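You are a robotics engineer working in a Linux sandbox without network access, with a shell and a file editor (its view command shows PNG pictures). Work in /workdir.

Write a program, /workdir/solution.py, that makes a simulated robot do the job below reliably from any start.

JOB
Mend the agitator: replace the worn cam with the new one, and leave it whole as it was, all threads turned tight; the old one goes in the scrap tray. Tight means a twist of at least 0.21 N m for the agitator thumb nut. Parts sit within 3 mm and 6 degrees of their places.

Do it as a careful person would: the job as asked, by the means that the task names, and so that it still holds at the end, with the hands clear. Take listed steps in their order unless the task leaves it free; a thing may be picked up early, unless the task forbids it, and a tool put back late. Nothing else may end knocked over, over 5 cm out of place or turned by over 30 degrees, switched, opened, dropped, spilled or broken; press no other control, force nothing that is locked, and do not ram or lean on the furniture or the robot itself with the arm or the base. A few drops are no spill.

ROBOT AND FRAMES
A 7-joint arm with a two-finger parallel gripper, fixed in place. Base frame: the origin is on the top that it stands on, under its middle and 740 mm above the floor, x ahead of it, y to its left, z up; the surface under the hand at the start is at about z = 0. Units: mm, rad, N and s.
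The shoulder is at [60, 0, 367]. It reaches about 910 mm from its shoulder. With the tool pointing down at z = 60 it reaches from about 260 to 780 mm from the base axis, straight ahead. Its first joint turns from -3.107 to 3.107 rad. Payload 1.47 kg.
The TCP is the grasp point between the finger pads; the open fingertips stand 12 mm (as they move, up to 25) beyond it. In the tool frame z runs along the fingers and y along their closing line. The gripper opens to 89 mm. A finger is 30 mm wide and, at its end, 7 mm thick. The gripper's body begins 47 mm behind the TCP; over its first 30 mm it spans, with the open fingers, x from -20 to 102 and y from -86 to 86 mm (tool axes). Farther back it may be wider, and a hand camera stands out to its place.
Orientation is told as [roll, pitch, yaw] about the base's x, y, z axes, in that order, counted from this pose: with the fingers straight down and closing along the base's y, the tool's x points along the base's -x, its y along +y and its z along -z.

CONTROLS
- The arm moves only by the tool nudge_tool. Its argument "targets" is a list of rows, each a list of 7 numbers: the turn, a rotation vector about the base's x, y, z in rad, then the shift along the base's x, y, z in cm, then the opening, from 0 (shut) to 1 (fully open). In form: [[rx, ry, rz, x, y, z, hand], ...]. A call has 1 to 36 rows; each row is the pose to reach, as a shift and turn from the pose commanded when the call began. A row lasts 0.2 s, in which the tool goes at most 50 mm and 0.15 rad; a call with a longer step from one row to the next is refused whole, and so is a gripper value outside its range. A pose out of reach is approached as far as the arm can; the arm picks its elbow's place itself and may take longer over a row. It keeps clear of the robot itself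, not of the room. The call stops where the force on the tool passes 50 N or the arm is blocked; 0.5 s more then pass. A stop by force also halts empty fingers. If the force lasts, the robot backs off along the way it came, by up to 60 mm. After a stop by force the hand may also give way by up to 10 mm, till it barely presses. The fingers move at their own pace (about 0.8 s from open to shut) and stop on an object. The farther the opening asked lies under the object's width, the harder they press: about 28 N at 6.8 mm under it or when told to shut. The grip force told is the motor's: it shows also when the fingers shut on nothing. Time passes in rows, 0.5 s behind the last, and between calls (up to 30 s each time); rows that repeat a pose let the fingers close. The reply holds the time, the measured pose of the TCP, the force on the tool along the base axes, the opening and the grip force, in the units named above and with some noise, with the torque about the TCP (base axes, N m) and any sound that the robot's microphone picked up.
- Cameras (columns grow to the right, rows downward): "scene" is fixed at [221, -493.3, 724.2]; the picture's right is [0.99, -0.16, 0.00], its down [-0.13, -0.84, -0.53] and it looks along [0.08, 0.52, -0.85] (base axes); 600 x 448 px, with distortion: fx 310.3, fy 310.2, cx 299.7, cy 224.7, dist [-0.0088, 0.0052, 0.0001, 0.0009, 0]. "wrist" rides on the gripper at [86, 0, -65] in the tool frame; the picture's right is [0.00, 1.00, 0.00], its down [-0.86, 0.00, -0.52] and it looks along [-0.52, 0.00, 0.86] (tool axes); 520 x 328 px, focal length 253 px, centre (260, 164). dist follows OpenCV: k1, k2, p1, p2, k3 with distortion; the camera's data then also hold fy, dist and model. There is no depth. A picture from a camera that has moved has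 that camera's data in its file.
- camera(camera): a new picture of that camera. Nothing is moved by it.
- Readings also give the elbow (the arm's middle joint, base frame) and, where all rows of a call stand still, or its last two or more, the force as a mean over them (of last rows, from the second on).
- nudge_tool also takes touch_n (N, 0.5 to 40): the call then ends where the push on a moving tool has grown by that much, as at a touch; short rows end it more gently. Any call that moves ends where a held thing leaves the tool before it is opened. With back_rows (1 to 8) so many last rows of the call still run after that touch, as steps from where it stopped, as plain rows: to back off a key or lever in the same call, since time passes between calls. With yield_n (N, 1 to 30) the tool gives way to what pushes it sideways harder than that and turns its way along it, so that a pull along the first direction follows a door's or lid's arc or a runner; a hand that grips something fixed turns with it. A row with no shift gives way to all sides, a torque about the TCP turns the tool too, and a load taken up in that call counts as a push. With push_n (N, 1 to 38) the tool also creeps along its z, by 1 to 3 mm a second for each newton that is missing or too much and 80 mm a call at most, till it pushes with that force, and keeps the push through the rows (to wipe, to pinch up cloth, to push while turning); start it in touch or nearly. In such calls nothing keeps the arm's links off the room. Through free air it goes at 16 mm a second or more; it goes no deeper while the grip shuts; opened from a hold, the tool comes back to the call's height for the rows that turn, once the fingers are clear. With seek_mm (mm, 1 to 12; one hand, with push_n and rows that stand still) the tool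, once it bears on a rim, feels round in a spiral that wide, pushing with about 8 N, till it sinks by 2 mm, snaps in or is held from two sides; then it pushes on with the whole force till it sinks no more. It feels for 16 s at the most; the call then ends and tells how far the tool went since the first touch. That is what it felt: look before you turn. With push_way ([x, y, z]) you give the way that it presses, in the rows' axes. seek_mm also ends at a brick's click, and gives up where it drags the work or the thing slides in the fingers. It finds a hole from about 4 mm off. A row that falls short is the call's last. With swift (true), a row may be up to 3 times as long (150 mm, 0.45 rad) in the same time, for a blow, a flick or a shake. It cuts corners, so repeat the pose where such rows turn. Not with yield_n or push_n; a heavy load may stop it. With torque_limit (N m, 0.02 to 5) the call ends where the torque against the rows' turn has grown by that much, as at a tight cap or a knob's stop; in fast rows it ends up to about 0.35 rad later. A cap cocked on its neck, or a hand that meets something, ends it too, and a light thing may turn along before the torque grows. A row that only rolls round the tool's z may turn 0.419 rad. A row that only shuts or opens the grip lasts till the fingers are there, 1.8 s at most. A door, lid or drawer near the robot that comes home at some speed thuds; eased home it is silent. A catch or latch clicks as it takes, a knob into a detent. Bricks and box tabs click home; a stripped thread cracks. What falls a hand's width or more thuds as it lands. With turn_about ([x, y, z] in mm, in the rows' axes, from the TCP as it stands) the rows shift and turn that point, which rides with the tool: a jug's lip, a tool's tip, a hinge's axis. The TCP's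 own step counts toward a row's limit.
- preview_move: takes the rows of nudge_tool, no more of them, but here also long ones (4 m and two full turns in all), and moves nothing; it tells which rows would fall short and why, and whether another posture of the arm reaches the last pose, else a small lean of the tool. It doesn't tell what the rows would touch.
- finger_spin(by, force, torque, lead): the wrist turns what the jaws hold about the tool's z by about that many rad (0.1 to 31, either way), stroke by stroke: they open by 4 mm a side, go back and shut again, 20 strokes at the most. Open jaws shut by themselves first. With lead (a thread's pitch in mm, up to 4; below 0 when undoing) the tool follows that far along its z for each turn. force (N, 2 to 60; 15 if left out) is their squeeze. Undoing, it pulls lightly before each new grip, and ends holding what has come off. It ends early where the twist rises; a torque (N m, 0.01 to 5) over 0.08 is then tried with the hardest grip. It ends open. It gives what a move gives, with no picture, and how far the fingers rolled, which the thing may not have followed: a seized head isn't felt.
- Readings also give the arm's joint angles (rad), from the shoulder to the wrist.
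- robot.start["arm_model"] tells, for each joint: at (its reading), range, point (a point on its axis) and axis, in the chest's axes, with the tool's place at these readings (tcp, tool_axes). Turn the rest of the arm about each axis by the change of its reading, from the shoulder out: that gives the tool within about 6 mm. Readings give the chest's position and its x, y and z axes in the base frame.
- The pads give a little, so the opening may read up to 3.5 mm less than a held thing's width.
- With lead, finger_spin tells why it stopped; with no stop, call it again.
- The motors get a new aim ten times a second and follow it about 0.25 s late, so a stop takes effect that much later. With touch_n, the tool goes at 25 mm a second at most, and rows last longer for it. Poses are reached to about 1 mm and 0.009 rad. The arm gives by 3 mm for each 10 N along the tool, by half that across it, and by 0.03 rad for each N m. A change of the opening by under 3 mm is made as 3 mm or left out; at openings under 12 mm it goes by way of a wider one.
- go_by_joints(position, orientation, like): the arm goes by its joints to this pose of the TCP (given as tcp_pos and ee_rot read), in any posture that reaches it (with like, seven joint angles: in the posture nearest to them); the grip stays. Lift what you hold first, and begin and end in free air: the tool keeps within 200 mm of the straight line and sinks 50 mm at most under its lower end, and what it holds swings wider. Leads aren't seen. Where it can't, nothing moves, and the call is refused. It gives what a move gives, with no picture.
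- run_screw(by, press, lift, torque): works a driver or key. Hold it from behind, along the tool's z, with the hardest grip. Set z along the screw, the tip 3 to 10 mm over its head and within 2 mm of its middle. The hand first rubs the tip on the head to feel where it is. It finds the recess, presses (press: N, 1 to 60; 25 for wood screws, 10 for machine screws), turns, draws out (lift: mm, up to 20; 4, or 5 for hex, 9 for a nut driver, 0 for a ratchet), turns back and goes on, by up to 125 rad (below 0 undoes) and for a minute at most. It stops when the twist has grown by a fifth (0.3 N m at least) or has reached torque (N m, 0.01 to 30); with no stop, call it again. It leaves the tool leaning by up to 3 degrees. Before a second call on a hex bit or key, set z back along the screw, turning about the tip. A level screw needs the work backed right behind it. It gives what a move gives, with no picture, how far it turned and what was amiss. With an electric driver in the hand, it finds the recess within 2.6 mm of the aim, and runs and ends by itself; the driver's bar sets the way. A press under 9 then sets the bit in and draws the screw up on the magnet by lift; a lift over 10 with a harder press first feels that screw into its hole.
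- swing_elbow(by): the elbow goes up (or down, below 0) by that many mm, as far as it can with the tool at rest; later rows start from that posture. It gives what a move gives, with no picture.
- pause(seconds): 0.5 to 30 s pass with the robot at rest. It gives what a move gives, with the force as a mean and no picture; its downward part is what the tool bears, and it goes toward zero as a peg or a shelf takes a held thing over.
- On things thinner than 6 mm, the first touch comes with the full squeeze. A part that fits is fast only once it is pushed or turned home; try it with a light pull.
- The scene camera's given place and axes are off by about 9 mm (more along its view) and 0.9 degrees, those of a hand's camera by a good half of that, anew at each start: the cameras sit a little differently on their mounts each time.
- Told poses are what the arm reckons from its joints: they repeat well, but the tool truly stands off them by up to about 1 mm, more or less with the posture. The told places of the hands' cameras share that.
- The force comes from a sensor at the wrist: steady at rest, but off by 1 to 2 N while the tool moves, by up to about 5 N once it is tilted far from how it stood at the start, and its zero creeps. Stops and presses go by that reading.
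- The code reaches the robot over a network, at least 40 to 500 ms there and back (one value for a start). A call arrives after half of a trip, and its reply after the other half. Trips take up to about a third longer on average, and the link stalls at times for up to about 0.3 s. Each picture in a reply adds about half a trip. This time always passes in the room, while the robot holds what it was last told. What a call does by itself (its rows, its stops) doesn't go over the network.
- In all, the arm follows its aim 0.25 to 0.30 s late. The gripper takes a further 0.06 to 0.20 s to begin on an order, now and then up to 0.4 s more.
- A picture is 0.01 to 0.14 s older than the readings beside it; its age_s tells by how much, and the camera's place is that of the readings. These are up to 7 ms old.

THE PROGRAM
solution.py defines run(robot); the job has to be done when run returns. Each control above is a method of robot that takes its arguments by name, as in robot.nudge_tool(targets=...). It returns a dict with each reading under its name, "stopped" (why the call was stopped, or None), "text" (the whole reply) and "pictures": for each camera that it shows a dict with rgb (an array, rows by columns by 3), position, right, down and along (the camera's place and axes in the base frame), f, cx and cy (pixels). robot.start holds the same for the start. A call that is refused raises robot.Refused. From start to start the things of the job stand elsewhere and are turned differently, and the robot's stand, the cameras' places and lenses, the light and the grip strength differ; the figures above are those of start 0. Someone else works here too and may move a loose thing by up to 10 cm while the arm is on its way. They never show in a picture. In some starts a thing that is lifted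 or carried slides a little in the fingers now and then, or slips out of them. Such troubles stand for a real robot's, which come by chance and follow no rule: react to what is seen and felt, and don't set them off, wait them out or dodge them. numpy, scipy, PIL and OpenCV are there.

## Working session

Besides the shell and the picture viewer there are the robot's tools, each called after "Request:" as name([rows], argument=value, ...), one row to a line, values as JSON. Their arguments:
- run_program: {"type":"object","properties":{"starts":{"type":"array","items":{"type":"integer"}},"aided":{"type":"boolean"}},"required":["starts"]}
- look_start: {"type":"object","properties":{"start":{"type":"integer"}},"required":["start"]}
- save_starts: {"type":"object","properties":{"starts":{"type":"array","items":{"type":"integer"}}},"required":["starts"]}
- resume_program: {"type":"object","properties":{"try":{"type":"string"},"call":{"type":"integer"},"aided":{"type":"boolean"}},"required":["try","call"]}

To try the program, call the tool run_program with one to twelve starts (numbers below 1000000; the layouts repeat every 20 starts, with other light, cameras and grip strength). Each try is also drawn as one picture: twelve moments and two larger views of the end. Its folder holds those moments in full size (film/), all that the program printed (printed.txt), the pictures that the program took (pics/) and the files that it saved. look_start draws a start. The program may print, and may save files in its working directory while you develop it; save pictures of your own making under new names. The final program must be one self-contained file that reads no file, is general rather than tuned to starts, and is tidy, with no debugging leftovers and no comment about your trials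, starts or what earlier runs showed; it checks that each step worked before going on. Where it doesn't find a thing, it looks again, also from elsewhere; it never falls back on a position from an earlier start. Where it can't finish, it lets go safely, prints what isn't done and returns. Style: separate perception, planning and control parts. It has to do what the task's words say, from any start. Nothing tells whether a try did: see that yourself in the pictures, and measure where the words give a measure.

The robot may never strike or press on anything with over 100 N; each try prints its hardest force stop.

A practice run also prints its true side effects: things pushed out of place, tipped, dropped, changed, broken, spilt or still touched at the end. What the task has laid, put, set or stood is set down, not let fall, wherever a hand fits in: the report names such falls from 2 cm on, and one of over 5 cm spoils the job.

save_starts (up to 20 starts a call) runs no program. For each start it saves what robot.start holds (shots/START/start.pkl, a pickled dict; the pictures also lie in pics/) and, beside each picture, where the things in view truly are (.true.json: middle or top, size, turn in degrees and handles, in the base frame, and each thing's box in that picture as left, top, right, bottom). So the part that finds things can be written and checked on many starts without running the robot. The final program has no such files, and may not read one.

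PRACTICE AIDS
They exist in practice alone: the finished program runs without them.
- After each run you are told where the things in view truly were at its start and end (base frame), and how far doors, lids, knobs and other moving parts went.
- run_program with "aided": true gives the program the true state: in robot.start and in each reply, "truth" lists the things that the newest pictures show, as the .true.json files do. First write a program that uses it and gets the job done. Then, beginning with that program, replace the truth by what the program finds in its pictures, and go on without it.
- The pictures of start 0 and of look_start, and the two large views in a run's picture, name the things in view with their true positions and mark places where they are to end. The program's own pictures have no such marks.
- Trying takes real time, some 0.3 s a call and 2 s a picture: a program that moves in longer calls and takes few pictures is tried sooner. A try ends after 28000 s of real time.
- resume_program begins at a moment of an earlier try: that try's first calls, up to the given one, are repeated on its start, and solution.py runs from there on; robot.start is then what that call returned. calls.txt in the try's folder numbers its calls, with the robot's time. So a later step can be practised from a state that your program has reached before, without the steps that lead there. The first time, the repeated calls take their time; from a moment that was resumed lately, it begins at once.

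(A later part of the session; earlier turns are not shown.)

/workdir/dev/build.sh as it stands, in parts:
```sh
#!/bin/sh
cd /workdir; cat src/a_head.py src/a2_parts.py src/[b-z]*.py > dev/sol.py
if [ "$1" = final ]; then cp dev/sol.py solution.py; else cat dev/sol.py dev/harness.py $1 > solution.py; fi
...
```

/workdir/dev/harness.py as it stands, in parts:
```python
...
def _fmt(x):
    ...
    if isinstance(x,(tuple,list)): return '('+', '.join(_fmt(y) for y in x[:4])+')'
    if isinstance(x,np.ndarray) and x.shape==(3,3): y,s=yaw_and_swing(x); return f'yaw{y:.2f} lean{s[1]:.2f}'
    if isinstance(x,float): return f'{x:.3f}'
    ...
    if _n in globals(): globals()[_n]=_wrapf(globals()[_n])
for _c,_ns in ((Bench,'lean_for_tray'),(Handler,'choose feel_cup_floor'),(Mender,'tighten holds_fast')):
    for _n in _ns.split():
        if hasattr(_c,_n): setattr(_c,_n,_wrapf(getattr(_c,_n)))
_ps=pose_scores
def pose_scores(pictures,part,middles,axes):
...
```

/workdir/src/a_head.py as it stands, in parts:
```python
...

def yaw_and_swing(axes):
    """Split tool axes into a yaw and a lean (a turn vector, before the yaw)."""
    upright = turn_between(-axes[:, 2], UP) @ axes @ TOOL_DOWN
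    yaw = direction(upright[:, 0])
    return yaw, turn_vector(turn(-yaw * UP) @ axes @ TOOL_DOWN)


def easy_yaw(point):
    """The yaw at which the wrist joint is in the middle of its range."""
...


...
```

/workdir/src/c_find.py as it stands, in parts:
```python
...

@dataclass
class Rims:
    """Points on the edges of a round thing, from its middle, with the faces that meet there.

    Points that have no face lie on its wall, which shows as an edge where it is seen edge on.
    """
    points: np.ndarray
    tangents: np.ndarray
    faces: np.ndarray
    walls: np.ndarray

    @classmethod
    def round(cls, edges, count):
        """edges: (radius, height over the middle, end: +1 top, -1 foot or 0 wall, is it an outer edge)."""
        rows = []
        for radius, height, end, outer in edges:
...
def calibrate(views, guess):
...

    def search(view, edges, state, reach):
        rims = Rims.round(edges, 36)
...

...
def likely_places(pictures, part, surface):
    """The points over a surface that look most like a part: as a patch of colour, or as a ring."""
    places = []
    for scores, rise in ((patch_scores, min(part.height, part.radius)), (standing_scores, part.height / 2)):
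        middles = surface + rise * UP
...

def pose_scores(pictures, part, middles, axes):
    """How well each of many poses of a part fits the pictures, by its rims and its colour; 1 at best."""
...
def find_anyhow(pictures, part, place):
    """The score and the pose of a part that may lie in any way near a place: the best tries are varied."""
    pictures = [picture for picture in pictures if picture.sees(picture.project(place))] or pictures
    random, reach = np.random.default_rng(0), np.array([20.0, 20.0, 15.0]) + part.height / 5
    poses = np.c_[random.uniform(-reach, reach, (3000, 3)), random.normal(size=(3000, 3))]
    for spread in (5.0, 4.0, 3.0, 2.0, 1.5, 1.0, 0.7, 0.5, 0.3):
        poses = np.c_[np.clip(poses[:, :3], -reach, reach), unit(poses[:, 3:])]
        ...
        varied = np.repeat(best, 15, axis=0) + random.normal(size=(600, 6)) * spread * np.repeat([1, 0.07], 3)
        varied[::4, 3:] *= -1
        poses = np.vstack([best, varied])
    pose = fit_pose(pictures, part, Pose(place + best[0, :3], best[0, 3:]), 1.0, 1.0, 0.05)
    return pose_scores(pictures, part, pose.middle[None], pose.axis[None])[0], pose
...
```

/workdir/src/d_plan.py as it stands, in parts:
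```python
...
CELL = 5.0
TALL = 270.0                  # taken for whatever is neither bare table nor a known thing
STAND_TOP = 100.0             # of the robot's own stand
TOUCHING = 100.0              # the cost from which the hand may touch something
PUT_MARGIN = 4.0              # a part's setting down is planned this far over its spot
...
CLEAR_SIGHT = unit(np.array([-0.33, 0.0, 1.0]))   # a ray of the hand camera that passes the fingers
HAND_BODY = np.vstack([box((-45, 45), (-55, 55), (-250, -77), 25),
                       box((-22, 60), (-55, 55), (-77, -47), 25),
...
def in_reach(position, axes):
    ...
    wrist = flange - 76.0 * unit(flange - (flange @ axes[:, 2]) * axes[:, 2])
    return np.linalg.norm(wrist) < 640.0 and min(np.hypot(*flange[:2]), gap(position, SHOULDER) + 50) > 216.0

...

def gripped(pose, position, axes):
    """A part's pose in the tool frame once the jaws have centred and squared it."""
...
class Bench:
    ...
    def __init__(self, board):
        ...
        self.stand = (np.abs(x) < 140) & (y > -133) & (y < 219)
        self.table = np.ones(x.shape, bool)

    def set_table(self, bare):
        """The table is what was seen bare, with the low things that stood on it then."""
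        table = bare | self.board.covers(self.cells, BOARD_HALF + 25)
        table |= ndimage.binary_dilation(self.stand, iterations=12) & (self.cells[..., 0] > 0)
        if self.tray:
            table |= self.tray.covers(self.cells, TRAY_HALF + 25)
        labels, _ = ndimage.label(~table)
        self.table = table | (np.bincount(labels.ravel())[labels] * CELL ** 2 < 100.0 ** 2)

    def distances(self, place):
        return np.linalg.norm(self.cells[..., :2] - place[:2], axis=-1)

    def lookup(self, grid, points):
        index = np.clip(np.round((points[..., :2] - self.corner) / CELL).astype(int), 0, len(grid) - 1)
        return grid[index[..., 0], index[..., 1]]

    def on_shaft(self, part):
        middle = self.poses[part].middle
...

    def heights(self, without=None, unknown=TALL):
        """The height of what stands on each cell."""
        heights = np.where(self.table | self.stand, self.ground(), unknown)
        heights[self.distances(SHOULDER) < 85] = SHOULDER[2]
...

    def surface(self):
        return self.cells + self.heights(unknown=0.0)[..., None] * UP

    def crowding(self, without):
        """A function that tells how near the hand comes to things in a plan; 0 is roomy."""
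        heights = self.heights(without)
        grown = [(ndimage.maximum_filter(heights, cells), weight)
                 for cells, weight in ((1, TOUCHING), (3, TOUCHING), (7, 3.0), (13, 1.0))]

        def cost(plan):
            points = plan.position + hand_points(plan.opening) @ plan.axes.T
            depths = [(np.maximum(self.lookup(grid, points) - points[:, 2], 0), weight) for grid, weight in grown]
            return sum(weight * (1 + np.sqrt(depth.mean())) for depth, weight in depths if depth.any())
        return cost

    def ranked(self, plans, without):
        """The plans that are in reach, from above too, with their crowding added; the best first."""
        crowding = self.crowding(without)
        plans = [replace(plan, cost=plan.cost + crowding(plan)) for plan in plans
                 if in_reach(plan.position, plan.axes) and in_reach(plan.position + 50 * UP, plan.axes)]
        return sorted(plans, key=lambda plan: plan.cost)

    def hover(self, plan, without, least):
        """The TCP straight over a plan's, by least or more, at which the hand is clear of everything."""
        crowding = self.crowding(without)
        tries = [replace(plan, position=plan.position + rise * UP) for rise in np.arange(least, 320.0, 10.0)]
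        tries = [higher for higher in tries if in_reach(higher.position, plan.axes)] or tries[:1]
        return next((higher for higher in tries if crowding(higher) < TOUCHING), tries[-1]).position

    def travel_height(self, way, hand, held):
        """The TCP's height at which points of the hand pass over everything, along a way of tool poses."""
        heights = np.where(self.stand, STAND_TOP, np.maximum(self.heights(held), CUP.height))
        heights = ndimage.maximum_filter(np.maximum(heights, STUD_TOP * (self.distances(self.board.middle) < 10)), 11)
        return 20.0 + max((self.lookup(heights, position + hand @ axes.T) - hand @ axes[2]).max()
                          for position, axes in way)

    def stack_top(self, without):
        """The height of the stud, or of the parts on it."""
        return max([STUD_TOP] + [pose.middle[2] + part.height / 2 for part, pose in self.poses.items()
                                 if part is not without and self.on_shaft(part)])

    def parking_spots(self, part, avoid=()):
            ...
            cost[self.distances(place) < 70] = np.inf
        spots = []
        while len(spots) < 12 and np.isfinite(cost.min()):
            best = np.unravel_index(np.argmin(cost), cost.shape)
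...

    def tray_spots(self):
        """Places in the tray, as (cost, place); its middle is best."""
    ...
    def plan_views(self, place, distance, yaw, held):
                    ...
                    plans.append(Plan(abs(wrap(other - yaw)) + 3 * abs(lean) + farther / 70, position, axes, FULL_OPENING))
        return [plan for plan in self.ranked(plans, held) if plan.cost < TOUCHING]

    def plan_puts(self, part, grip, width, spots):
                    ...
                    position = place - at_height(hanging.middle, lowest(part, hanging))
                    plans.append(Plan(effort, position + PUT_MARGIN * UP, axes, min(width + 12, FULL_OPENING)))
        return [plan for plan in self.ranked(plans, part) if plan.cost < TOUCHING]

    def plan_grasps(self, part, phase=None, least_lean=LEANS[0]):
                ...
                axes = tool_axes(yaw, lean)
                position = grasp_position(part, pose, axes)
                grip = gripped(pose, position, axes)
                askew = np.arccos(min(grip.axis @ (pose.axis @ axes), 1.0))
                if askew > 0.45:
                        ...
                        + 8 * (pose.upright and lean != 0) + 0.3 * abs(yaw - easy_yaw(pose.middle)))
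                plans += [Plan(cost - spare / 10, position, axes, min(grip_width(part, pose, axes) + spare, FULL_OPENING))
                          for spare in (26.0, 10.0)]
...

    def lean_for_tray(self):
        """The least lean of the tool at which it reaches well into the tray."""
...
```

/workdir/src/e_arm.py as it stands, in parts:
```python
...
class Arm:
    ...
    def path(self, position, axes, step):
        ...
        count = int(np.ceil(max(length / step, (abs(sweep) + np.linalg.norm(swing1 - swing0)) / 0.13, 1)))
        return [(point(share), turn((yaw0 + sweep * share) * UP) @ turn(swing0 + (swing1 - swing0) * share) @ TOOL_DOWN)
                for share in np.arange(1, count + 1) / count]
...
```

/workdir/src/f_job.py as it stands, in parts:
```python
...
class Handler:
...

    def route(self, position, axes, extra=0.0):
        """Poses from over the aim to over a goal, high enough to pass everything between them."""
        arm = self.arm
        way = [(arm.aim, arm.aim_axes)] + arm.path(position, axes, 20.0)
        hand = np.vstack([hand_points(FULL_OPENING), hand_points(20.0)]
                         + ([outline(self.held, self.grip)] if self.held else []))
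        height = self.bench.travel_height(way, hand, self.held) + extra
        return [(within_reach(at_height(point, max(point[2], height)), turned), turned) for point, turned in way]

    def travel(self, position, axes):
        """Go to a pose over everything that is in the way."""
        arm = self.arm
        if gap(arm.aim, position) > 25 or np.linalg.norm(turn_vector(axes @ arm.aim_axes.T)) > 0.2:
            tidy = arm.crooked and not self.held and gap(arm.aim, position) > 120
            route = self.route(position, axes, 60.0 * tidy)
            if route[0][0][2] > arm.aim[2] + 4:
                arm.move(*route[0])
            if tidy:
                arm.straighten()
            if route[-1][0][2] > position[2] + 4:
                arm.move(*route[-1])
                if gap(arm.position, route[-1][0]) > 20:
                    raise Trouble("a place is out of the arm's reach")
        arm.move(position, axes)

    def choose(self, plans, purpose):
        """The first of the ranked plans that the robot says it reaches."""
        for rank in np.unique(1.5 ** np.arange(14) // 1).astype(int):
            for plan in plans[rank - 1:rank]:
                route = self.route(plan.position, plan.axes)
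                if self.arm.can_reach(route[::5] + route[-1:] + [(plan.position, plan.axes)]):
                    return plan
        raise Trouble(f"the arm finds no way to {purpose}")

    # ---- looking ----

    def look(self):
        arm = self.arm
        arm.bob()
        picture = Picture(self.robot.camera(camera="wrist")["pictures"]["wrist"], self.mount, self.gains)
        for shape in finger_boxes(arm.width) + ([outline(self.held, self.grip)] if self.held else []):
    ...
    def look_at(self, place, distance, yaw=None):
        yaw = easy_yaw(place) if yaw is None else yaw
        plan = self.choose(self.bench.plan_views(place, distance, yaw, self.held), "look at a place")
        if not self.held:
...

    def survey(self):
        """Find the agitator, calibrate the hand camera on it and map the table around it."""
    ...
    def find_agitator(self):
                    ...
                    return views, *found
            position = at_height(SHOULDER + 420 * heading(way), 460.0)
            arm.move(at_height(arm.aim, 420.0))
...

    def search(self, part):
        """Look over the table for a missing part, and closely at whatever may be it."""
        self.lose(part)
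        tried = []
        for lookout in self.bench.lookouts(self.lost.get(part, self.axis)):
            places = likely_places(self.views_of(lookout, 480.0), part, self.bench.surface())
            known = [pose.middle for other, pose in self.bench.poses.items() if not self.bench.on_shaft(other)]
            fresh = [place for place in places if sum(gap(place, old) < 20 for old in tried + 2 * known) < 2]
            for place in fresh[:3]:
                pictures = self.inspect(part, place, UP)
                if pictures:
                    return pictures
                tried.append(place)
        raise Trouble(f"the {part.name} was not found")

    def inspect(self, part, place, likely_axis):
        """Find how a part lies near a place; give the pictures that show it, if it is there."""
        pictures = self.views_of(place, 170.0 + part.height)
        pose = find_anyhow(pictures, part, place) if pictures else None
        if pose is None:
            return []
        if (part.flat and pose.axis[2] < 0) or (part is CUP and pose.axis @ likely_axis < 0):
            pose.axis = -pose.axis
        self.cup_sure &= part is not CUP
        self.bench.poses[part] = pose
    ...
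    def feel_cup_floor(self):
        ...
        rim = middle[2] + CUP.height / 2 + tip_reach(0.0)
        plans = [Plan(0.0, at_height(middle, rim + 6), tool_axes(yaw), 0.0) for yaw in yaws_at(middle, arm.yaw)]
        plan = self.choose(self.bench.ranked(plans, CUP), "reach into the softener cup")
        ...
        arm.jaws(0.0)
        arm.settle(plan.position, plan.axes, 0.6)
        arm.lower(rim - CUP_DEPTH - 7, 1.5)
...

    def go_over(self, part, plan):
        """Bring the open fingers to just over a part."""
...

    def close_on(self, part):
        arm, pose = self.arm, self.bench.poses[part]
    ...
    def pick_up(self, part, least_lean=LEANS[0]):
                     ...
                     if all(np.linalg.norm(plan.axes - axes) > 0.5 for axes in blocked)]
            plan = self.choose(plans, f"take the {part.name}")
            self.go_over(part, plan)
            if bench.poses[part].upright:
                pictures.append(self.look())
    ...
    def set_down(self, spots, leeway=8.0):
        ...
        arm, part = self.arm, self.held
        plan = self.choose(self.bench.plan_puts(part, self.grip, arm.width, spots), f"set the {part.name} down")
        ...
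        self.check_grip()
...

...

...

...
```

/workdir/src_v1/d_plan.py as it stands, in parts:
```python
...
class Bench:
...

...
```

View /workdir/dev/v.png

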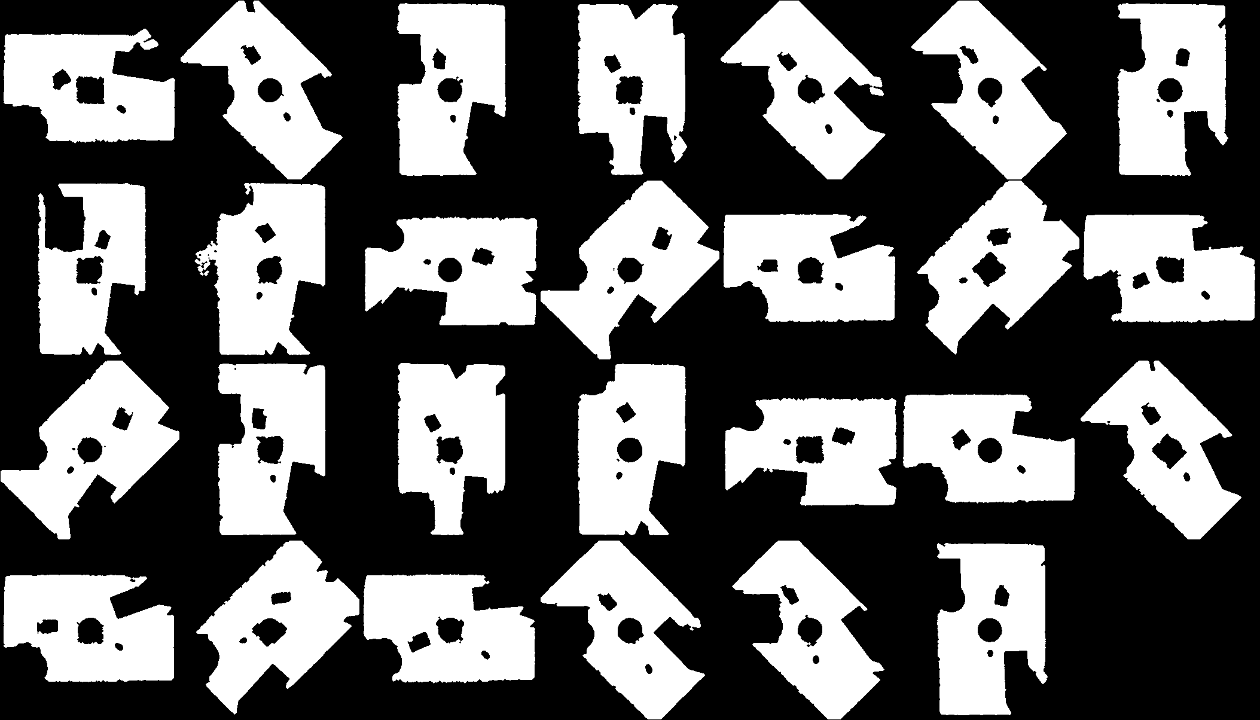

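```bash
cd /workdir && cat > dev/ed.py <<'E'
def edit(name,*pairs):
    p='/workdir/src/'+name; s=open(p).read()
    for x in pairs:
        if len(x)==2:
            assert s.count(x[0])==1,(name,s.count(x[0]),x[0]); s=s.replace(*x)
        else:
            assert s.count(x[0])==1,(name,s.count(x[0]),x[0]); a=s.index(x[0]); b=s.index(x[1],a+1) if x[1] else len(s); s=s[:a]+x[2]+s[b:]
    open(p,'w').write(s)
E
python3 - <<'E'
import sys; sys.path.insert(0,'/workdir/dev')
from ed import edit
edit('a_head.py',('def yaw_and_swing','def easy_yaw','''def yaw_and_swing(axes):
    """Split tool axes into a yaw and the turn vector that then leans the tool."""
    swing = turn_between(UP, -axes[:, 2])
    return direction(-axes[:, 0] @ swing), turn_vector(swing)


'''))
edit('c_find.py',('''        varied[::4, 3:] *= -1
''','''        varied[::4, 3:] *= -1
        varied[::5, :3] += varied[::5, 3:] * random.normal(size=(120, 1)) * part.height / 3
'''))
edit('d_plan.py',
('''TALL = 270.0                  # taken for whatever is neither bare table nor a known thing
''','''TALL = 270.0                  # taken for whatever is neither bare table nor a known thing
SILL_FOOT, SILL_DEPTH = 200.0, 50.0   # from this height on, things may stand out this far from a wall
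'''),
('box((-45, 45), (-55, 55), (-250, -77), 25)','box((-45, 45), (-55, 55), (-380, -77), 28)'),
('@dataclass\nclass Plan','@cache','''@dataclass
class Plan:
    """A pose of the tool, the opening that the fingers need there, and from how far over it they come."""
    cost: float
    position: np.ndarray
    axes: np.ndarray
    opening: float
    rise: float = 0.0

    @property
    def over(self):
        return self.position + self.rise * UP


'''),
('''        self.table = np.ones(x.shape, bool)
''','    def distances','''        self.table = np.ones(x.shape, bool)
        self.walls = np.array([[-np.inf, -np.inf], [np.inf, np.inf]])

    def set_table(self, bare):
        """The table is what was seen bare, with the low things that stood on it then.

        A wall is taken to stand at each of its edges but the long one on the robot's side.
        """
        table = bare | self.board.covers(self.cells, BOARD_HALF + 25)
        table |= ndimage.binary_dilation(self.stand, iterations=12) & (self.cells[..., 0] > 0)
        if self.tray:
            table |= self.tray.covers(self.cells, TRAY_HALF + 25)
        labels, _ = ndimage.label(~table)
        self.table = table | (np.bincount(labels.ravel())[labels] * CELL ** 2 < 100.0 ** 2)
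        self.walls = np.percentile(self.board.local(self.cells[bare]), [0.7, 99.3], axis=0)
        across = np.argmin(self.walls[1] - self.walls[0])
        self.walls[int(self.board.local(SHOULDER)[across] > 0), across] *= np.inf

'''),
('    def surface','    def travel_height','''    def surface(self):
        """Points on the table and on the known things."""
        return (self.cells + self.heights()[..., None] * UP)[self.table & ~self.stand]

    def crowding(self, without):
        """A function that tells how near the hand comes to things at a position of a plan; 0 is roomy."""
        heights = self.heights(without)
        grown = [(ndimage.maximum_filter(heights, cells), weight)
                 for cells, weight in ((1, TOUCHING), (3, TOUCHING), (7, 3.0), (13, 1.0))]

        def cost(plan, position):
            points = position + hand_points(plan.opening) @ plan.axes.T
            local = self.board.local(points)
            to_wall = np.minimum(local - self.walls[0], self.walls[1] - local).min(axis=1)
            if np.any(to_wall < 10.0 + SILL_DEPTH * (points[:, 2] > SILL_FOOT)):
                return np.inf
            depths = [(np.maximum(self.lookup(grid, points) - points[:, 2], 0), weight) for grid, weight in grown]
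            return sum(weight * (1 + np.sqrt(depth.mean())) for depth, weight in depths if depth.any())
        return cost

    def ranked(self, plans, without, most=TOUCHING):
        """The plans that are in reach and not too crowded, with their crowding added; the best first."""
        crowding = self.crowding(without)
        plans = [(plan, crowding(plan, plan.position)) for plan in plans
                 if in_reach(plan.position, plan.axes) and in_reach(plan.over + 10 * UP, plan.axes)]
        plans = [replace(plan, cost=plan.cost + cost) for plan, cost in plans
                 if cost < most and crowding(plan, plan.over) < TOUCHING]
        return sorted(plans, key=lambda plan: plan.cost)

    def way_is_free(self, start, plan, held):
        """Whether the hand touches nothing on the straight way from start to over a plan's position."""
        crowding = self.crowding(held)
        return all(crowding(plan, point) < TOUCHING for point in np.linspace(start, plan.over, 20))

    def waypoint(self, position, axes):
        """The nearest position in reach at which the hand can turn without meeting a wall."""
        local = self.board.local(position)
        inward = np.clip(local, self.walls[0] + 175.0, self.walls[1] - 175.0) - local
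        return within_reach(position + turn(self.board.yaw * UP) @ at_height(inward, 0), axes)

'''),
('    def heights(self, without=None, unknown=TALL):','    def heights(self, without=None):'),
('self.ground(), unknown)','self.ground(), TALL)'),
('        spots = []\n','    def tray_spots','''        return spread_out(self.cells.reshape(-1, 3), cost.ravel(), 45.0, 12)

'''),
('        return [plan for plan in self.ranked(plans, held) if plan.cost < TOUCHING]','        return self.ranked(plans, held)'),
('''axes, min(width + 12, FULL_OPENING)))
        return [plan for plan in self.ranked(plans, part) if plan.cost < TOUCHING]''','''axes, min(width + 12, FULL_OPENING), 40.0))
        return self.ranked(plans, part)'''),
('                plans += [Plan(cost - spare','    def lean_for_tray','''                plans += [replace(grasp_plan(part, pose, axes, spare), cost=cost - spare / 10) for spare in (26.0, 10.0)]
        return self.ranked(plans, part, 2.4 * TOUCHING)

'''),
('''                position = grasp_position(part, pose, axes)
                grip = gripped(pose, position, axes)
''','''                grip = gripped(pose, grasp_position(part, pose, axes), axes)
'''),
('def gripped(','''def grasp_plan(part, pose, axes, spare):
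    position = grasp_position(part, pose, axes)
    return Plan(0.0, position, axes, min(grip_width(part, pose, axes) + spare, FULL_OPENING),
                outline(part, pose)[:, 2].max() + 38.0 - position[2])


def gripped('''),
)
edit('f_job.py',
('    def route(','    # ---- looking','''    def route(self, position, axes, extra=0.0):
        """Poses from over the aim to over a goal, high enough to pass everything between them."""
        arm, bench = self.arm, self.bench
        way = [(arm.aim, arm.aim_axes)] + arm.path(position, axes, 20.0)
        hand = np.vstack([hand_points(FULL_OPENING), hand_points(20.0)]
                         + ([outline(self.held, self.grip)] if self.held else []))
        height = 0.0
        for _ in range(2):
            height = max(height, bench.travel_height(way, hand, self.held) + extra)
            way = [(bench.waypoint(at_height(point, max(point[2], height)), turned), turned) for point, turned in way]
        return way

    def travel(self, position, axes):
        """Go to a pose over everything that is in the way."""
        arm = self.arm
        if gap(arm.aim, position) > 10 or np.linalg.norm(turn_vector(axes @ arm.aim_axes.T)) > 0.1:
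            tidy = arm.crooked and not self.held and gap(arm.aim, position) > 120
            first, *_, last = self.route(position, axes, 60.0 * tidy)
            if np.linalg.norm(first[0] - arm.aim) > 4:
                arm.move(*first)
            if tidy:
                arm.straighten()
            if np.linalg.norm(last[0] - position) > 4:
                arm.move(*last)
                if gap(arm.position, last[0]) > 20:
                    raise Trouble("a place is out of the arm's reach")
        arm.move(position, axes)

    def approach(self, plans, purpose):
        """Go to over one of the best plans that has a free way which the robot says it can follow."""
        arm = self.arm
        for rank in np.unique(1.4 ** np.arange(17) // 1).astype(int):
            for plan in plans[rank - 1:rank]:
                route = self.route(plan.over, plan.axes)
                if (self.bench.way_is_free(route[-1][0], plan, self.held)
                        and arm.can_reach(route[::5] + route[-1:] + [(plan.position, plan.axes)])):
                    arm.opening = arm.opening if self.held else plan.opening
                    self.travel(plan.over, plan.axes)
                    return plan
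        raise Trouble(f"the arm finds no way to {purpose}")

'''),
('        plan = self.choose(self.bench.plan_views','    def survey','''        self.approach(self.bench.plan_views(place, distance, yaw, self.held), "look at a place")
        return self.look()

    def views_of(self, place, distance):
        """Pictures of a place from three sides; none if the arm cannot bring it into view."""
        if not self.bench.plan_views(place, distance, easy_yaw(place), self.held):
            return []
        side = np.sign(self.arm.roll) or 1.0
        return [self.look_at(place, distance, easy_yaw(place) + side * roll) for roll in (2.0, 0.0, -2.0)]

'''),
('SHOULDER + 420 * heading(way)','SHOULDER + 370 * heading(way)'),
('    def search(','        if (part.flat and','''    def search(self, part):
        """Look over the table for a missing part, and closely at whatever may be it."""
        bench, tried = self.bench, []
        self.lose(part)
        others = [pose.middle for other, pose in bench.poses.items() if not bench.on_shaft(other)]
        for lookout in bench.lookouts(self.lost.get(part, self.axis)):
            views = self.views_of(lookout, 480.0)
            places = [place for place in likely_places(views, part, bench.surface())
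                      if sum(gap(place, old) < 15 for old in tried + 2 * others) < 2]
            for place in places[:3]:
                score, pose = find_anyhow(views, part, place)
                pictures = self.inspect(part, pose.middle, UP) if score > 0.33 else []
                if pictures:
                    return pictures
                tried.append(place)
        raise Trouble(f"the {part.name} was not found")

    def inspect(self, part, place, likely_axis):
        """Find how a part lies near a place; give the pictures that show it, if it is there."""
        pictures = self.views_of(place, 170.0 + part.height)
        score, pose = find_anyhow(pictures, part, place)
        if score < 0.53:
            return []
'''),
('        plans = [Plan(0.0, at_height(middle, rim + 6)','        arm.settle(plan.position','''        plans = [Plan(0.0, at_height(middle, rim + 6), tool_axes(yaw), 20.0, 20.0) for yaw in yaws_at(middle, arm.yaw)]
        plan = self.approach(self.bench.ranked(plans, CUP), "reach into the softener cup")
        arm.jaws(0.0)
'''),
('    def go_over(','    def close_on',''),
('''            plan = self.choose(plans, f"take the {part.name}")
            self.go_over(part, plan)
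''','''            plan = self.approach(plans, f"take the {part.name}")
'''),
('''        plan = self.choose(self.bench.plan_puts(part, self.grip, arm.width, spots), f"set the {part.name} down")
        self.travel(plan.position + 40 * UP, plan.axes)
''','''        self.approach(self.bench.plan_puts(part, self.grip, arm.width, spots), f"set the {part.name} down")
'''),
('''        plan = Plan(0.0, grasp_position(part, self.bench.poses[part], axes), axes, part.width + 24)
        self.go_over(part, plan)
''','''        plan = grasp_plan(part, self.bench.poses[part], axes, 24.0)
        self.arm.opening = plan.opening
        self.travel(plan.over, axes)
'''),
('    def scrap_worn_cam','    # ---- putting','''    def scrap_worn_cam(self):
        """Draw the worn cam off the shaft and lay it in the tray."""
        bench = self.bench
        self.locate_tray()
        for _ in range(ATTEMPTS):
            if WORN_CAM in self.fitted:
                self.lift_off(WORN_CAM, bench.lean_for_tray())
                self.dogs = dog_turn(self.check_grip(), self.held_pose)
            elif not self.held:
                self.pick_up(WORN_CAM, bench.lean_for_tray() or LEANS[0])
            laid = self.set_down(bench.tray_spots()) and self.locate(WORN_CAM)
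            self.locate_tray()
            if laid and bench.in_tray(WORN_CAM):
                return
        raise Trouble("the worn cam could not be laid in the tray")

'''))
edit('c_find.py',('''picture.project(place))] or pictures
''','''picture.project(place))]
    if not pictures:
        return 0.0, Pose(place)
'''),
('    places = []\n    for scores, rise','def pose_scores','''    places, costs = [], []
    for scores, rise in ((patch_scores, min(part.height, part.radius)), (standing_scores, part.height / 2)):
        middles = surface + rise * UP
        total, count = np.zeros(len(middles)), 0.5
        for picture in pictures:
            seen = picture.sees(picture.project(middles))
            total[seen] += scores(picture, part, middles[seen])
            count = count + seen
        for cost, place in spread_out(middles, -total / count, 2 * part.radius, 4):
            places.append(place)
            costs.append(cost if cost < -0.08 else np.inf)
    return [place for _, place in spread_out(np.array(places), costs, part.radius, 8)]


'''))
E
sed -i "s/'choose feel_cup_floor'/'approach feel_cup_floor'/; s/lean{s\[1\]:.2f}/lean{np.arcsin(x[2,0]):.2f}/" dev/harness.py
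python3 - <<'E'
s=open('/workdir/dev/harness.py').read()
a=s.index('_ps=pose_scores'); b=s.index('_ss=')
s=s[:a]+s[b:]
open('/workdir/dev/harness.py','w').write(s)
E
dev/build.sh; cd dev; python3 t_fp.py rep 'new cam' 'softener cup'
```

```text
20 softe t 90 0.90/0.8/132 0.90/0.8/132 0.90/0.6/132 0.89/0.6/132 0.90/0.9/132
22 new c t 86 0.83/0.8/39 0.85/2.4/39 0.76/2.7/39 0.85/0.8/39 0.86/0.8/39
23 softe t 90 0.78/1.6/136 0.80/12.1/140 0.75/1.2/136 0.77/4.2/137 0.78/1.6/136
23 new c t 86 0.82/0.9/28 0.82/0.9/28 0.82/1.0/28 0.82/0.9/28 0.82/1.1/28
25 softe t 90 0.72/0.9/93 0.72/0.9/93 0.71/1.0/93 0.72/0.9/93 0.72/0.9/93
25 new c t 86 0.88/3.5/90 0.88/2.7/90 0.88/4.2/91 0.87/1.7/90 0.88/3.5/90
27 softe t113 0.83/1.9/30 0.82/1.3/29 0.83/1.8/30 0.87/1.1/-151 0.85/3.4/29
27 new c t 84 0.82/2.1/-113 0.82/2.1/-113 0.82/2.1/-113 0.82/2.1/-113 0.82/2.1/-113
28 softe t 90 0.83/1.0/-49 0.83/0.8/-49 0.83/1.1/-49 0.73/9.9/-49 0.83/0.8/-49
30 softe t 90 0.93/0.3/-27 0.93/0.4/-27 0.93/0.3/-27 0.93/0.3/-27 0.93/0.3/-27
32 softe t 90 0.84/0.7/-8 0.84/0.7/-8 0.84/0.7/-8 0.84/0.6/-8 0.84/0.6/-8
32 new c t  9 0.89/0.5/-54 0.89/0.6/-50 0.89/0.6/-51 0.89/0.6/-49 0.89/0.5/-56
```

Request:
run_program(starts=[4,8,15,10], aided=true)

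```text
start 4: the program ran to its end; ended at 372 s after 177 calls; force stops 0; side effects: none; picture: runs/023_start4/film.png
truly, at the start (base frame, mm): agitator base middle [465.0, 15.0, 86.0], turned -135.0 degrees; agitator auger middle [465.0, 15.0, 131.0], turned -135.0 degrees; new cam middle [309.0, -147.0, 17.0], turned -114.0 degrees; softener cup middle [465.0, 15.0, 214.0], turned -135.0 degrees; scrap top [720.0, 259.0, 4.0], turned -111.0 degrees
truly, at the end (base frame, mm): agitator base middle [465.0, 15.0, 86.0], turned -135.0 degrees; agitator auger middle [465.0, 15.0, 131.0], turned -135.0 degrees; new cam middle [309.0, -147.0, 17.0], turned -114.0 degrees; agitator seal middle [626.0, 125.0, 5.0], turned -131.0 degrees; agitator thumb nut middle [556.0, 191.0, 7.0], turned -87.0 degrees; softener cup middle [370.0, 191.0, 38.0], turned -105.0 degrees; worn cam middle [465.0, 15.0, 173.0], turned -135.0 degrees; scrap top [720.0, 259.0, 4.0], turned -111.0 degrees; scrap tray middle [720.0, 259.0, 15.0], turned -111.0 degrees
Stopped: row 1 steps farther than a row can; nothing moved. Not done: put the worn cam in the scrap tray; fit the new cam; put the seal back; tighten the thumb nut; press the softener cup home.

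start 8: the program ran to its end; ended at 335 s after 186 calls; force stops 0; side effects: none; picture: runs/023_start8/film.png
truly, at the start (base frame, mm): agitator base middle [536.0, 228.0, 86.0], turned -135.0 degrees; agitator auger middle [536.0, 228.0, 131.0], turned -135.0 degrees; new cam middle [324.0, 144.0, 17.0], turned -36.0 degrees; softener cup middle [536.0, 228.0, 214.0], turned -135.0 degrees; scrap top [624.0, 494.0, 4.0], turned -171.0 degrees; leaflet middle [490.0, -269.0, 133.0], turned -132.0 degrees
truly, at the end (base frame, mm): agitator base middle [536.0, 228.0, 86.0], turned -135.0 degrees; agitator auger middle [535.0, 227.0, 131.0], turned -135.0 degrees; new cam middle [324.0, 144.0, 17.0], turned -36.0 degrees; agitator thumb nut middle [422.0, 67.0, 7.0], turned -97.0 degrees; softener cup middle [376.0, 342.0, 38.0], turned -114.0 degrees; worn cam middle [536.0, 227.0, 173.0], turned -135.0 degrees; scrap top [624.0, 494.0, 4.0], turned -171.0 degrees; scrap tray middle [624.0, 494.0, 15.0], turned -171.0 degrees
Stopped: row 1 steps farther than a row can; nothing moved. Not done: put the worn cam in the scrap tray; fit the new cam; put the seal back; tighten the thumb nut; press the softener cup home.

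start 15: the program ran to its end; ended at 436 s after 284 calls; force stops 0; side effects: none; picture: runs/023_start15/film.png
truly, at the start (base frame, mm): agitator base middle [168.0, -260.0, 86.0], turned -90.0 degrees; agitator auger middle [168.0, -260.0, 131.0], turned -90.0 degrees; new cam middle [202.0, -430.0, 17.0], turned 176.0 degrees; softener cup middle [168.0, -260.0, 214.0], turned -90.0 degrees; scrap top [267.0, -7.0, 4.0], turned -109.0 degrees
truly, at the end (base frame, mm): agitator base middle [168.0, -260.0, 86.0], turned -90.0 degrees; agitator auger middle [168.0, -259.0, 131.0], turned -90.0 degrees; new cam middle [202.0, -430.0, 17.0], turned 176.0 degrees; agitator seal middle [-23.0, -351.0, 5.0], turned -138.0 degrees; agitator thumb nut middle [109.0, -451.0, 7.0], turned -83.0 degrees; softener cup middle [358.0, -205.0, 38.0], turned -57.0 degrees; worn cam middle [281.0, -13.0, 21.0], turned -38.0 degrees; scrap top [267.0, -7.0, 4.0], turned -109.0 degrees; scrap tray middle [267.0, -7.0, 15.0], turned -109.0 degrees
Stopped: row 1 steps farther than a row can; nothing moved. Not done: put the worn cam in the scrap tray; fit the new cam; put the seal back; tighten the thumb nut; press the softener cup home.

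start 10: the program ran to its end; ended at 711 s after 382 calls; force stops 0; side effects: none; picture: runs/023_start10/film.png
truly, at the start (base frame, mm): agitator base middle [409.0, 41.0, 86.0], turned -45.0 degrees; agitator auger middle [409.0, 41.0, 131.0], turned -45.0 degrees; new cam middle [561.0, -266.0, 17.0], turned -54.0 degrees; softener cup middle [409.0, 41.0, 214.0], turned -45.0 degrees; scrap top [221.0, 271.0, 4.0], turned -51.0 degrees
truly, at the end (base frame, mm): agitator base middle [409.0, 41.0, 86.0], turned -45.0 degrees; agitator auger middle [410.0, 41.0, 131.0], turned -45.0 degrees; softener cup middle [410.0, 41.0, 214.0], turned -44.0 degrees; worn cam middle [222.0, 269.0, 21.0], turned 21.0 degrees; scrap top [221.0, 271.0, 4.0], turned -51.0 degrees
The agitator is mended.
```

```bash
cd /workdir && for s in 4 15; do grep -m1 -B5 REFUSED.nudge runs/023_start$s/log.txt | cut -c1-220; done; grep -E '^   =|!!!|STOP' runs/023_start10/log.txt | cut -c1-170 | grep -A45 -m1 '!!!'
```

```text
#155 PIC 16 remove>park>look
   = find_standing seal [625.81 125.21   4.5 ] ax[0. 0. 1.] | TRUE [626.0, 125.0, 5.0] y-131.0 t0 err [-0.19  0.21 -0.5 ] 0.1s sc0.81
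#156 PREVIEW scrap_worn_cam>locate_tray>look_at>approach>can_reach every row is in reach
#157 t341.9 scrap_worn_cam>locate_tray>look_at>approach>travel>move p[626.0, 125.3, 126.0] y-2.916 F[-0.2, 0.5, 0.9] Mz-0.02 w88.8/0.1 q3 0.038 q7 0.023 
#158 t344.0 scrap_worn_cam>locate_tray>look_at>approach>travel>move p[626.9, 223.2, 311.6] y-2.789 F[0.2, -0.2, 0.1] Mz-0.01 w88.8/0.2 q3 0.223 q7 -0.164 
#159 REFUSED nudge_tool scrap_worn_cam>locate_tray>look_at>approach>travel>move row 1 steps farther than a row can; nothing moved
#264 t410.7 scrap_worn_cam>set_down>let_go>jaws>bob p[280.7, -12.4, 49.7] y3.091 F[0.3, -0.1, 0.3] Mz0.0 w54.0/0.1 q3 0.272 q7 -0.977 
#265 t413.4 scrap_worn_cam>set_down>let_go>rise>move p[280.4, -12.3, 83.6] y3.091 F[0.1, -0.2, 0.1] Mz-0.02 w54.0/0.1 q3 -1.475 q7 -0.92 
#266 PREVIEW scrap_worn_cam>locate>look_at>approach>can_reach every row is in reach
#267 t416.0 scrap_worn_cam>locate>look_at>approach>travel>move p[280.5, -11.8, 276.9] y3.091 F[0.5, -0.1, 0.7] Mz0.0 w88.8/0.1 q3 -2.3 q7 -0.848 
#268 t418.0 scrap_worn_cam>locate>look_at>approach>travel>move p[352.4, -15.5, 276.1] y3.096 F[0.1, 0.1, 0.2] Mz0.0 w88.8/0.1 q3 -1.963 q7 -0.794 
#269 REFUSED nudge_tool scrap_worn_cam>locate>look_at>approach>travel>move row 1 steps farther than a row can; nothing moved
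```

```bash
cd /workdir && python3 - <<'E'
import sys; sys.path.insert(0,'/workdir/dev')
from ed import edit
edit('e_arm.py',('turn((yaw0 + sweep * share) * UP) @ turn(swing0 + (swing1 - swing0) * share) @ TOOL_DOWN','turn(swing0 + (swing1 - swing0) * share) @ tool_axes(yaw0 + sweep * share)'))
edit('d_plan.py',('gap(position, SHOULDER) + 50) > 216.0','gap(position, SHOULDER) + 80) > 245.0'))
E
dev/build.sh
```

```text
(no output)
```

Request:
run_program(starts=[4,8,15,0,2,9], aided=true)

```text
start 4: the program ran to its end; ended at 893 s after 436 calls; force stops 0; side effects: none; picture: runs/024_start4/film.png
truly, at the start (base frame, mm): agitator base middle [465.0, 15.0, 86.0], turned -135.0 degrees; agitator auger middle [465.0, 15.0, 131.0], turned -135.0 degrees; new cam middle [309.0, -147.0, 17.0], turned -114.0 degrees; softener cup middle [465.0, 15.0, 214.0], turned -135.0 degrees; scrap top [720.0, 259.0, 4.0], turned -111.0 degrees
truly, at the end (base frame, mm): agitator base middle [466.0, 15.0, 86.0], turned -135.0 degrees; agitator auger middle [466.0, 15.0, 131.0], turned -135.0 degrees; softener cup middle [466.0, 15.0, 214.0], turned -134.0 degrees; worn cam middle [722.0, 258.0, 21.0], turned -122.0 degrees; scrap top [720.0, 259.0, 4.0], turned -111.0 degrees
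The agitator is mended.

start 8: the program ran to its end; ended at 677 s after 385 calls; force stops 0; side effects: none; picture: runs/024_start8/film.png
truly, at the start (base frame, mm): agitator base middle [536.0, 228.0, 86.0], turned -135.0 degrees; agitator auger middle [536.0, 228.0, 131.0], turned -135.0 degrees; new cam middle [324.0, 144.0, 17.0], turned -36.0 degrees; softener cup middle [536.0, 228.0, 214.0], turned -135.0 degrees; scrap top [624.0, 494.0, 4.0], turned -171.0 degrees; leaflet middle [490.0, -269.0, 133.0], turned -132.0 degrees
truly, at the end (base frame, mm): agitator base middle [536.0, 228.0, 86.0], turned -135.0 degrees; agitator auger middle [536.0, 227.0, 131.0], turned -136.0 degrees; softener cup middle [536.0, 227.0, 214.0], turned -136.0 degrees; worn cam middle [611.0, 490.0, 21.0], turned -103.0 degrees; scrap top [624.0, 494.0, 4.0], turned -171.0 degrees; scrap tray middle [624.0, 494.0, 15.0], turned -171.0 degrees
The agitator is mended.

start 15: the program ran to its end; ended at 656 s after 383 calls; force stops 0; side effects: none; picture: runs/024_start15/film.png
truly, at the start (base frame, mm): agitator base middle [168.0, -260.0, 86.0], turned -90.0 degrees; agitator auger middle [168.0, -260.0, 131.0], turned -90.0 degrees; new cam middle [202.0, -430.0, 17.0], turned 176.0 degrees; softener cup middle [168.0, -260.0, 214.0], turned -90.0 degrees; scrap top [267.0, -7.0, 4.0], turned -109.0 degrees
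truly, at the end (base frame, mm): agitator base middle [168.0, -260.0, 86.0], turned -90.0 degrees; agitator auger middle [168.0, -261.0, 131.0], turned -90.0 degrees; softener cup middle [168.0, -261.0, 214.0], turned -89.0 degrees; worn cam middle [307.0, 32.0, 21.0], turned -28.0 degrees; scrap top [269.0, -2.0, 4.0], turned -108.0 degrees; scrap tray middle [269.0, -2.0, 15.0], turned -108.0 degrees
The agitator is mended.

start 0: the program ran to its end; ended at 754 s after 446 calls; force stops 0; side effects: none; picture: runs/024_start0/film.png
truly, at the start (base frame, mm): agitator base middle [318.0, -160.0, 86.0], turned -90.0 degrees; agitator auger middle [318.0, -160.0, 131.0], turned -90.0 degrees; new cam middle [342.0, -390.0, 17.0], turned 63.0 degrees; softener cup middle [318.0, -160.0, 214.0], turned -90.0 degrees; scrap top [231.0, 85.0, 4.0], turned -97.0 degrees; leaflet middle [560.0, -480.0, 133.0], turned -100.0 degrees
truly, at the end (base frame, mm): agitator base middle [318.0, -160.0, 86.0], turned -90.0 degrees; agitator auger middle [318.0, -160.0, 131.0], turned -90.0 degrees; softener cup middle [318.0, -160.0, 214.0], turned -91.0 degrees; worn cam middle [248.0, 112.0, 21.0], turned -41.0 degrees; scrap top [231.0, 85.0, 4.0], turned -97.0 degrees; scrap tray middle [231.0, 85.0, 15.0], turned -97.0 degrees
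The agitator is mended.

start 2: the program ran to its end; ended at 437 s after 269 calls; force stops 0; side effects: none; picture: runs/024_start2/film.png
truly, at the start (base frame, mm): agitator base middle [318.0, -560.0, 86.0], turned -90.0 degrees; agitator auger middle [318.0, -560.0, 131.0], turned -90.0 degrees; new cam middle [232.0, -766.0, 17.0], turned -20.0 degrees; softener cup middle [318.0, -560.0, 214.0], turned -90.0 degrees; scrap top [279.0, -259.0, 4.0], turned -55.0 degrees; scrap tray middle [279.0, -259.0, 15.0], turned -55.0 degrees
truly, at the end (base frame, mm): agitator base middle [318.0, -560.0, 86.0], turned -90.0 degrees; agitator auger middle [318.0, -560.0, 131.0], turned -90.0 degrees; new cam middle [218.0, -846.0, 17.0], turned -17.0 degrees; agitator seal middle [489.0, -396.0, 5.0], turned -78.0 degrees; agitator thumb nut middle [399.0, -376.0, 7.0], turned -48.0 degrees; softener cup middle [123.0, -561.0, 38.0], turned -108.0 degrees; worn cam middle [279.0, -260.0, 21.0], turned -86.0 degrees; scrap top [279.0, -259.0, 4.0], turned -55.0 degrees; leaflet middle [610.0, -869.0, 133.0], turned -101.0 degrees
Stopped: the arm finds no way to take the new cam. Not done: fit the new cam; put the seal back; tighten the thumb nut; press the softener cup home.

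start 9: the program ran to its end; ended at 742 s after 413 calls; force stops 0; side effects: none; picture: runs/024_start9/film.png
truly, at the start (base frame, mm): agitator base middle [510.0, 268.0, 86.0], turned 0.0 degrees; agitator auger middle [510.0, 268.0, 131.0], turned 0.0 degrees; new cam middle [795.0, 69.0, 17.0], turned -61.0 degrees; softener cup middle [510.0, 268.0, 214.0], turned 0.0 degrees; scrap top [266.0, 173.0, 4.0], turned 23.0 degrees
truly, at the end (base frame, mm): agitator base middle [510.0, 268.0, 86.0], turned 0.0 degrees; agitator auger middle [511.0, 268.0, 131.0], turned 0.0 degrees; softener cup middle [511.0, 268.0, 214.0], turned 1.0 degrees; worn cam middle [266.0, 175.0, 21.0], turned 4.0 degrees; scrap top [266.0, 173.0, 4.0], turned 23.0 degrees; scrap tray middle [266.0, 173.0, 15.0], turned 23.0 degrees
The agitator is mended.
```

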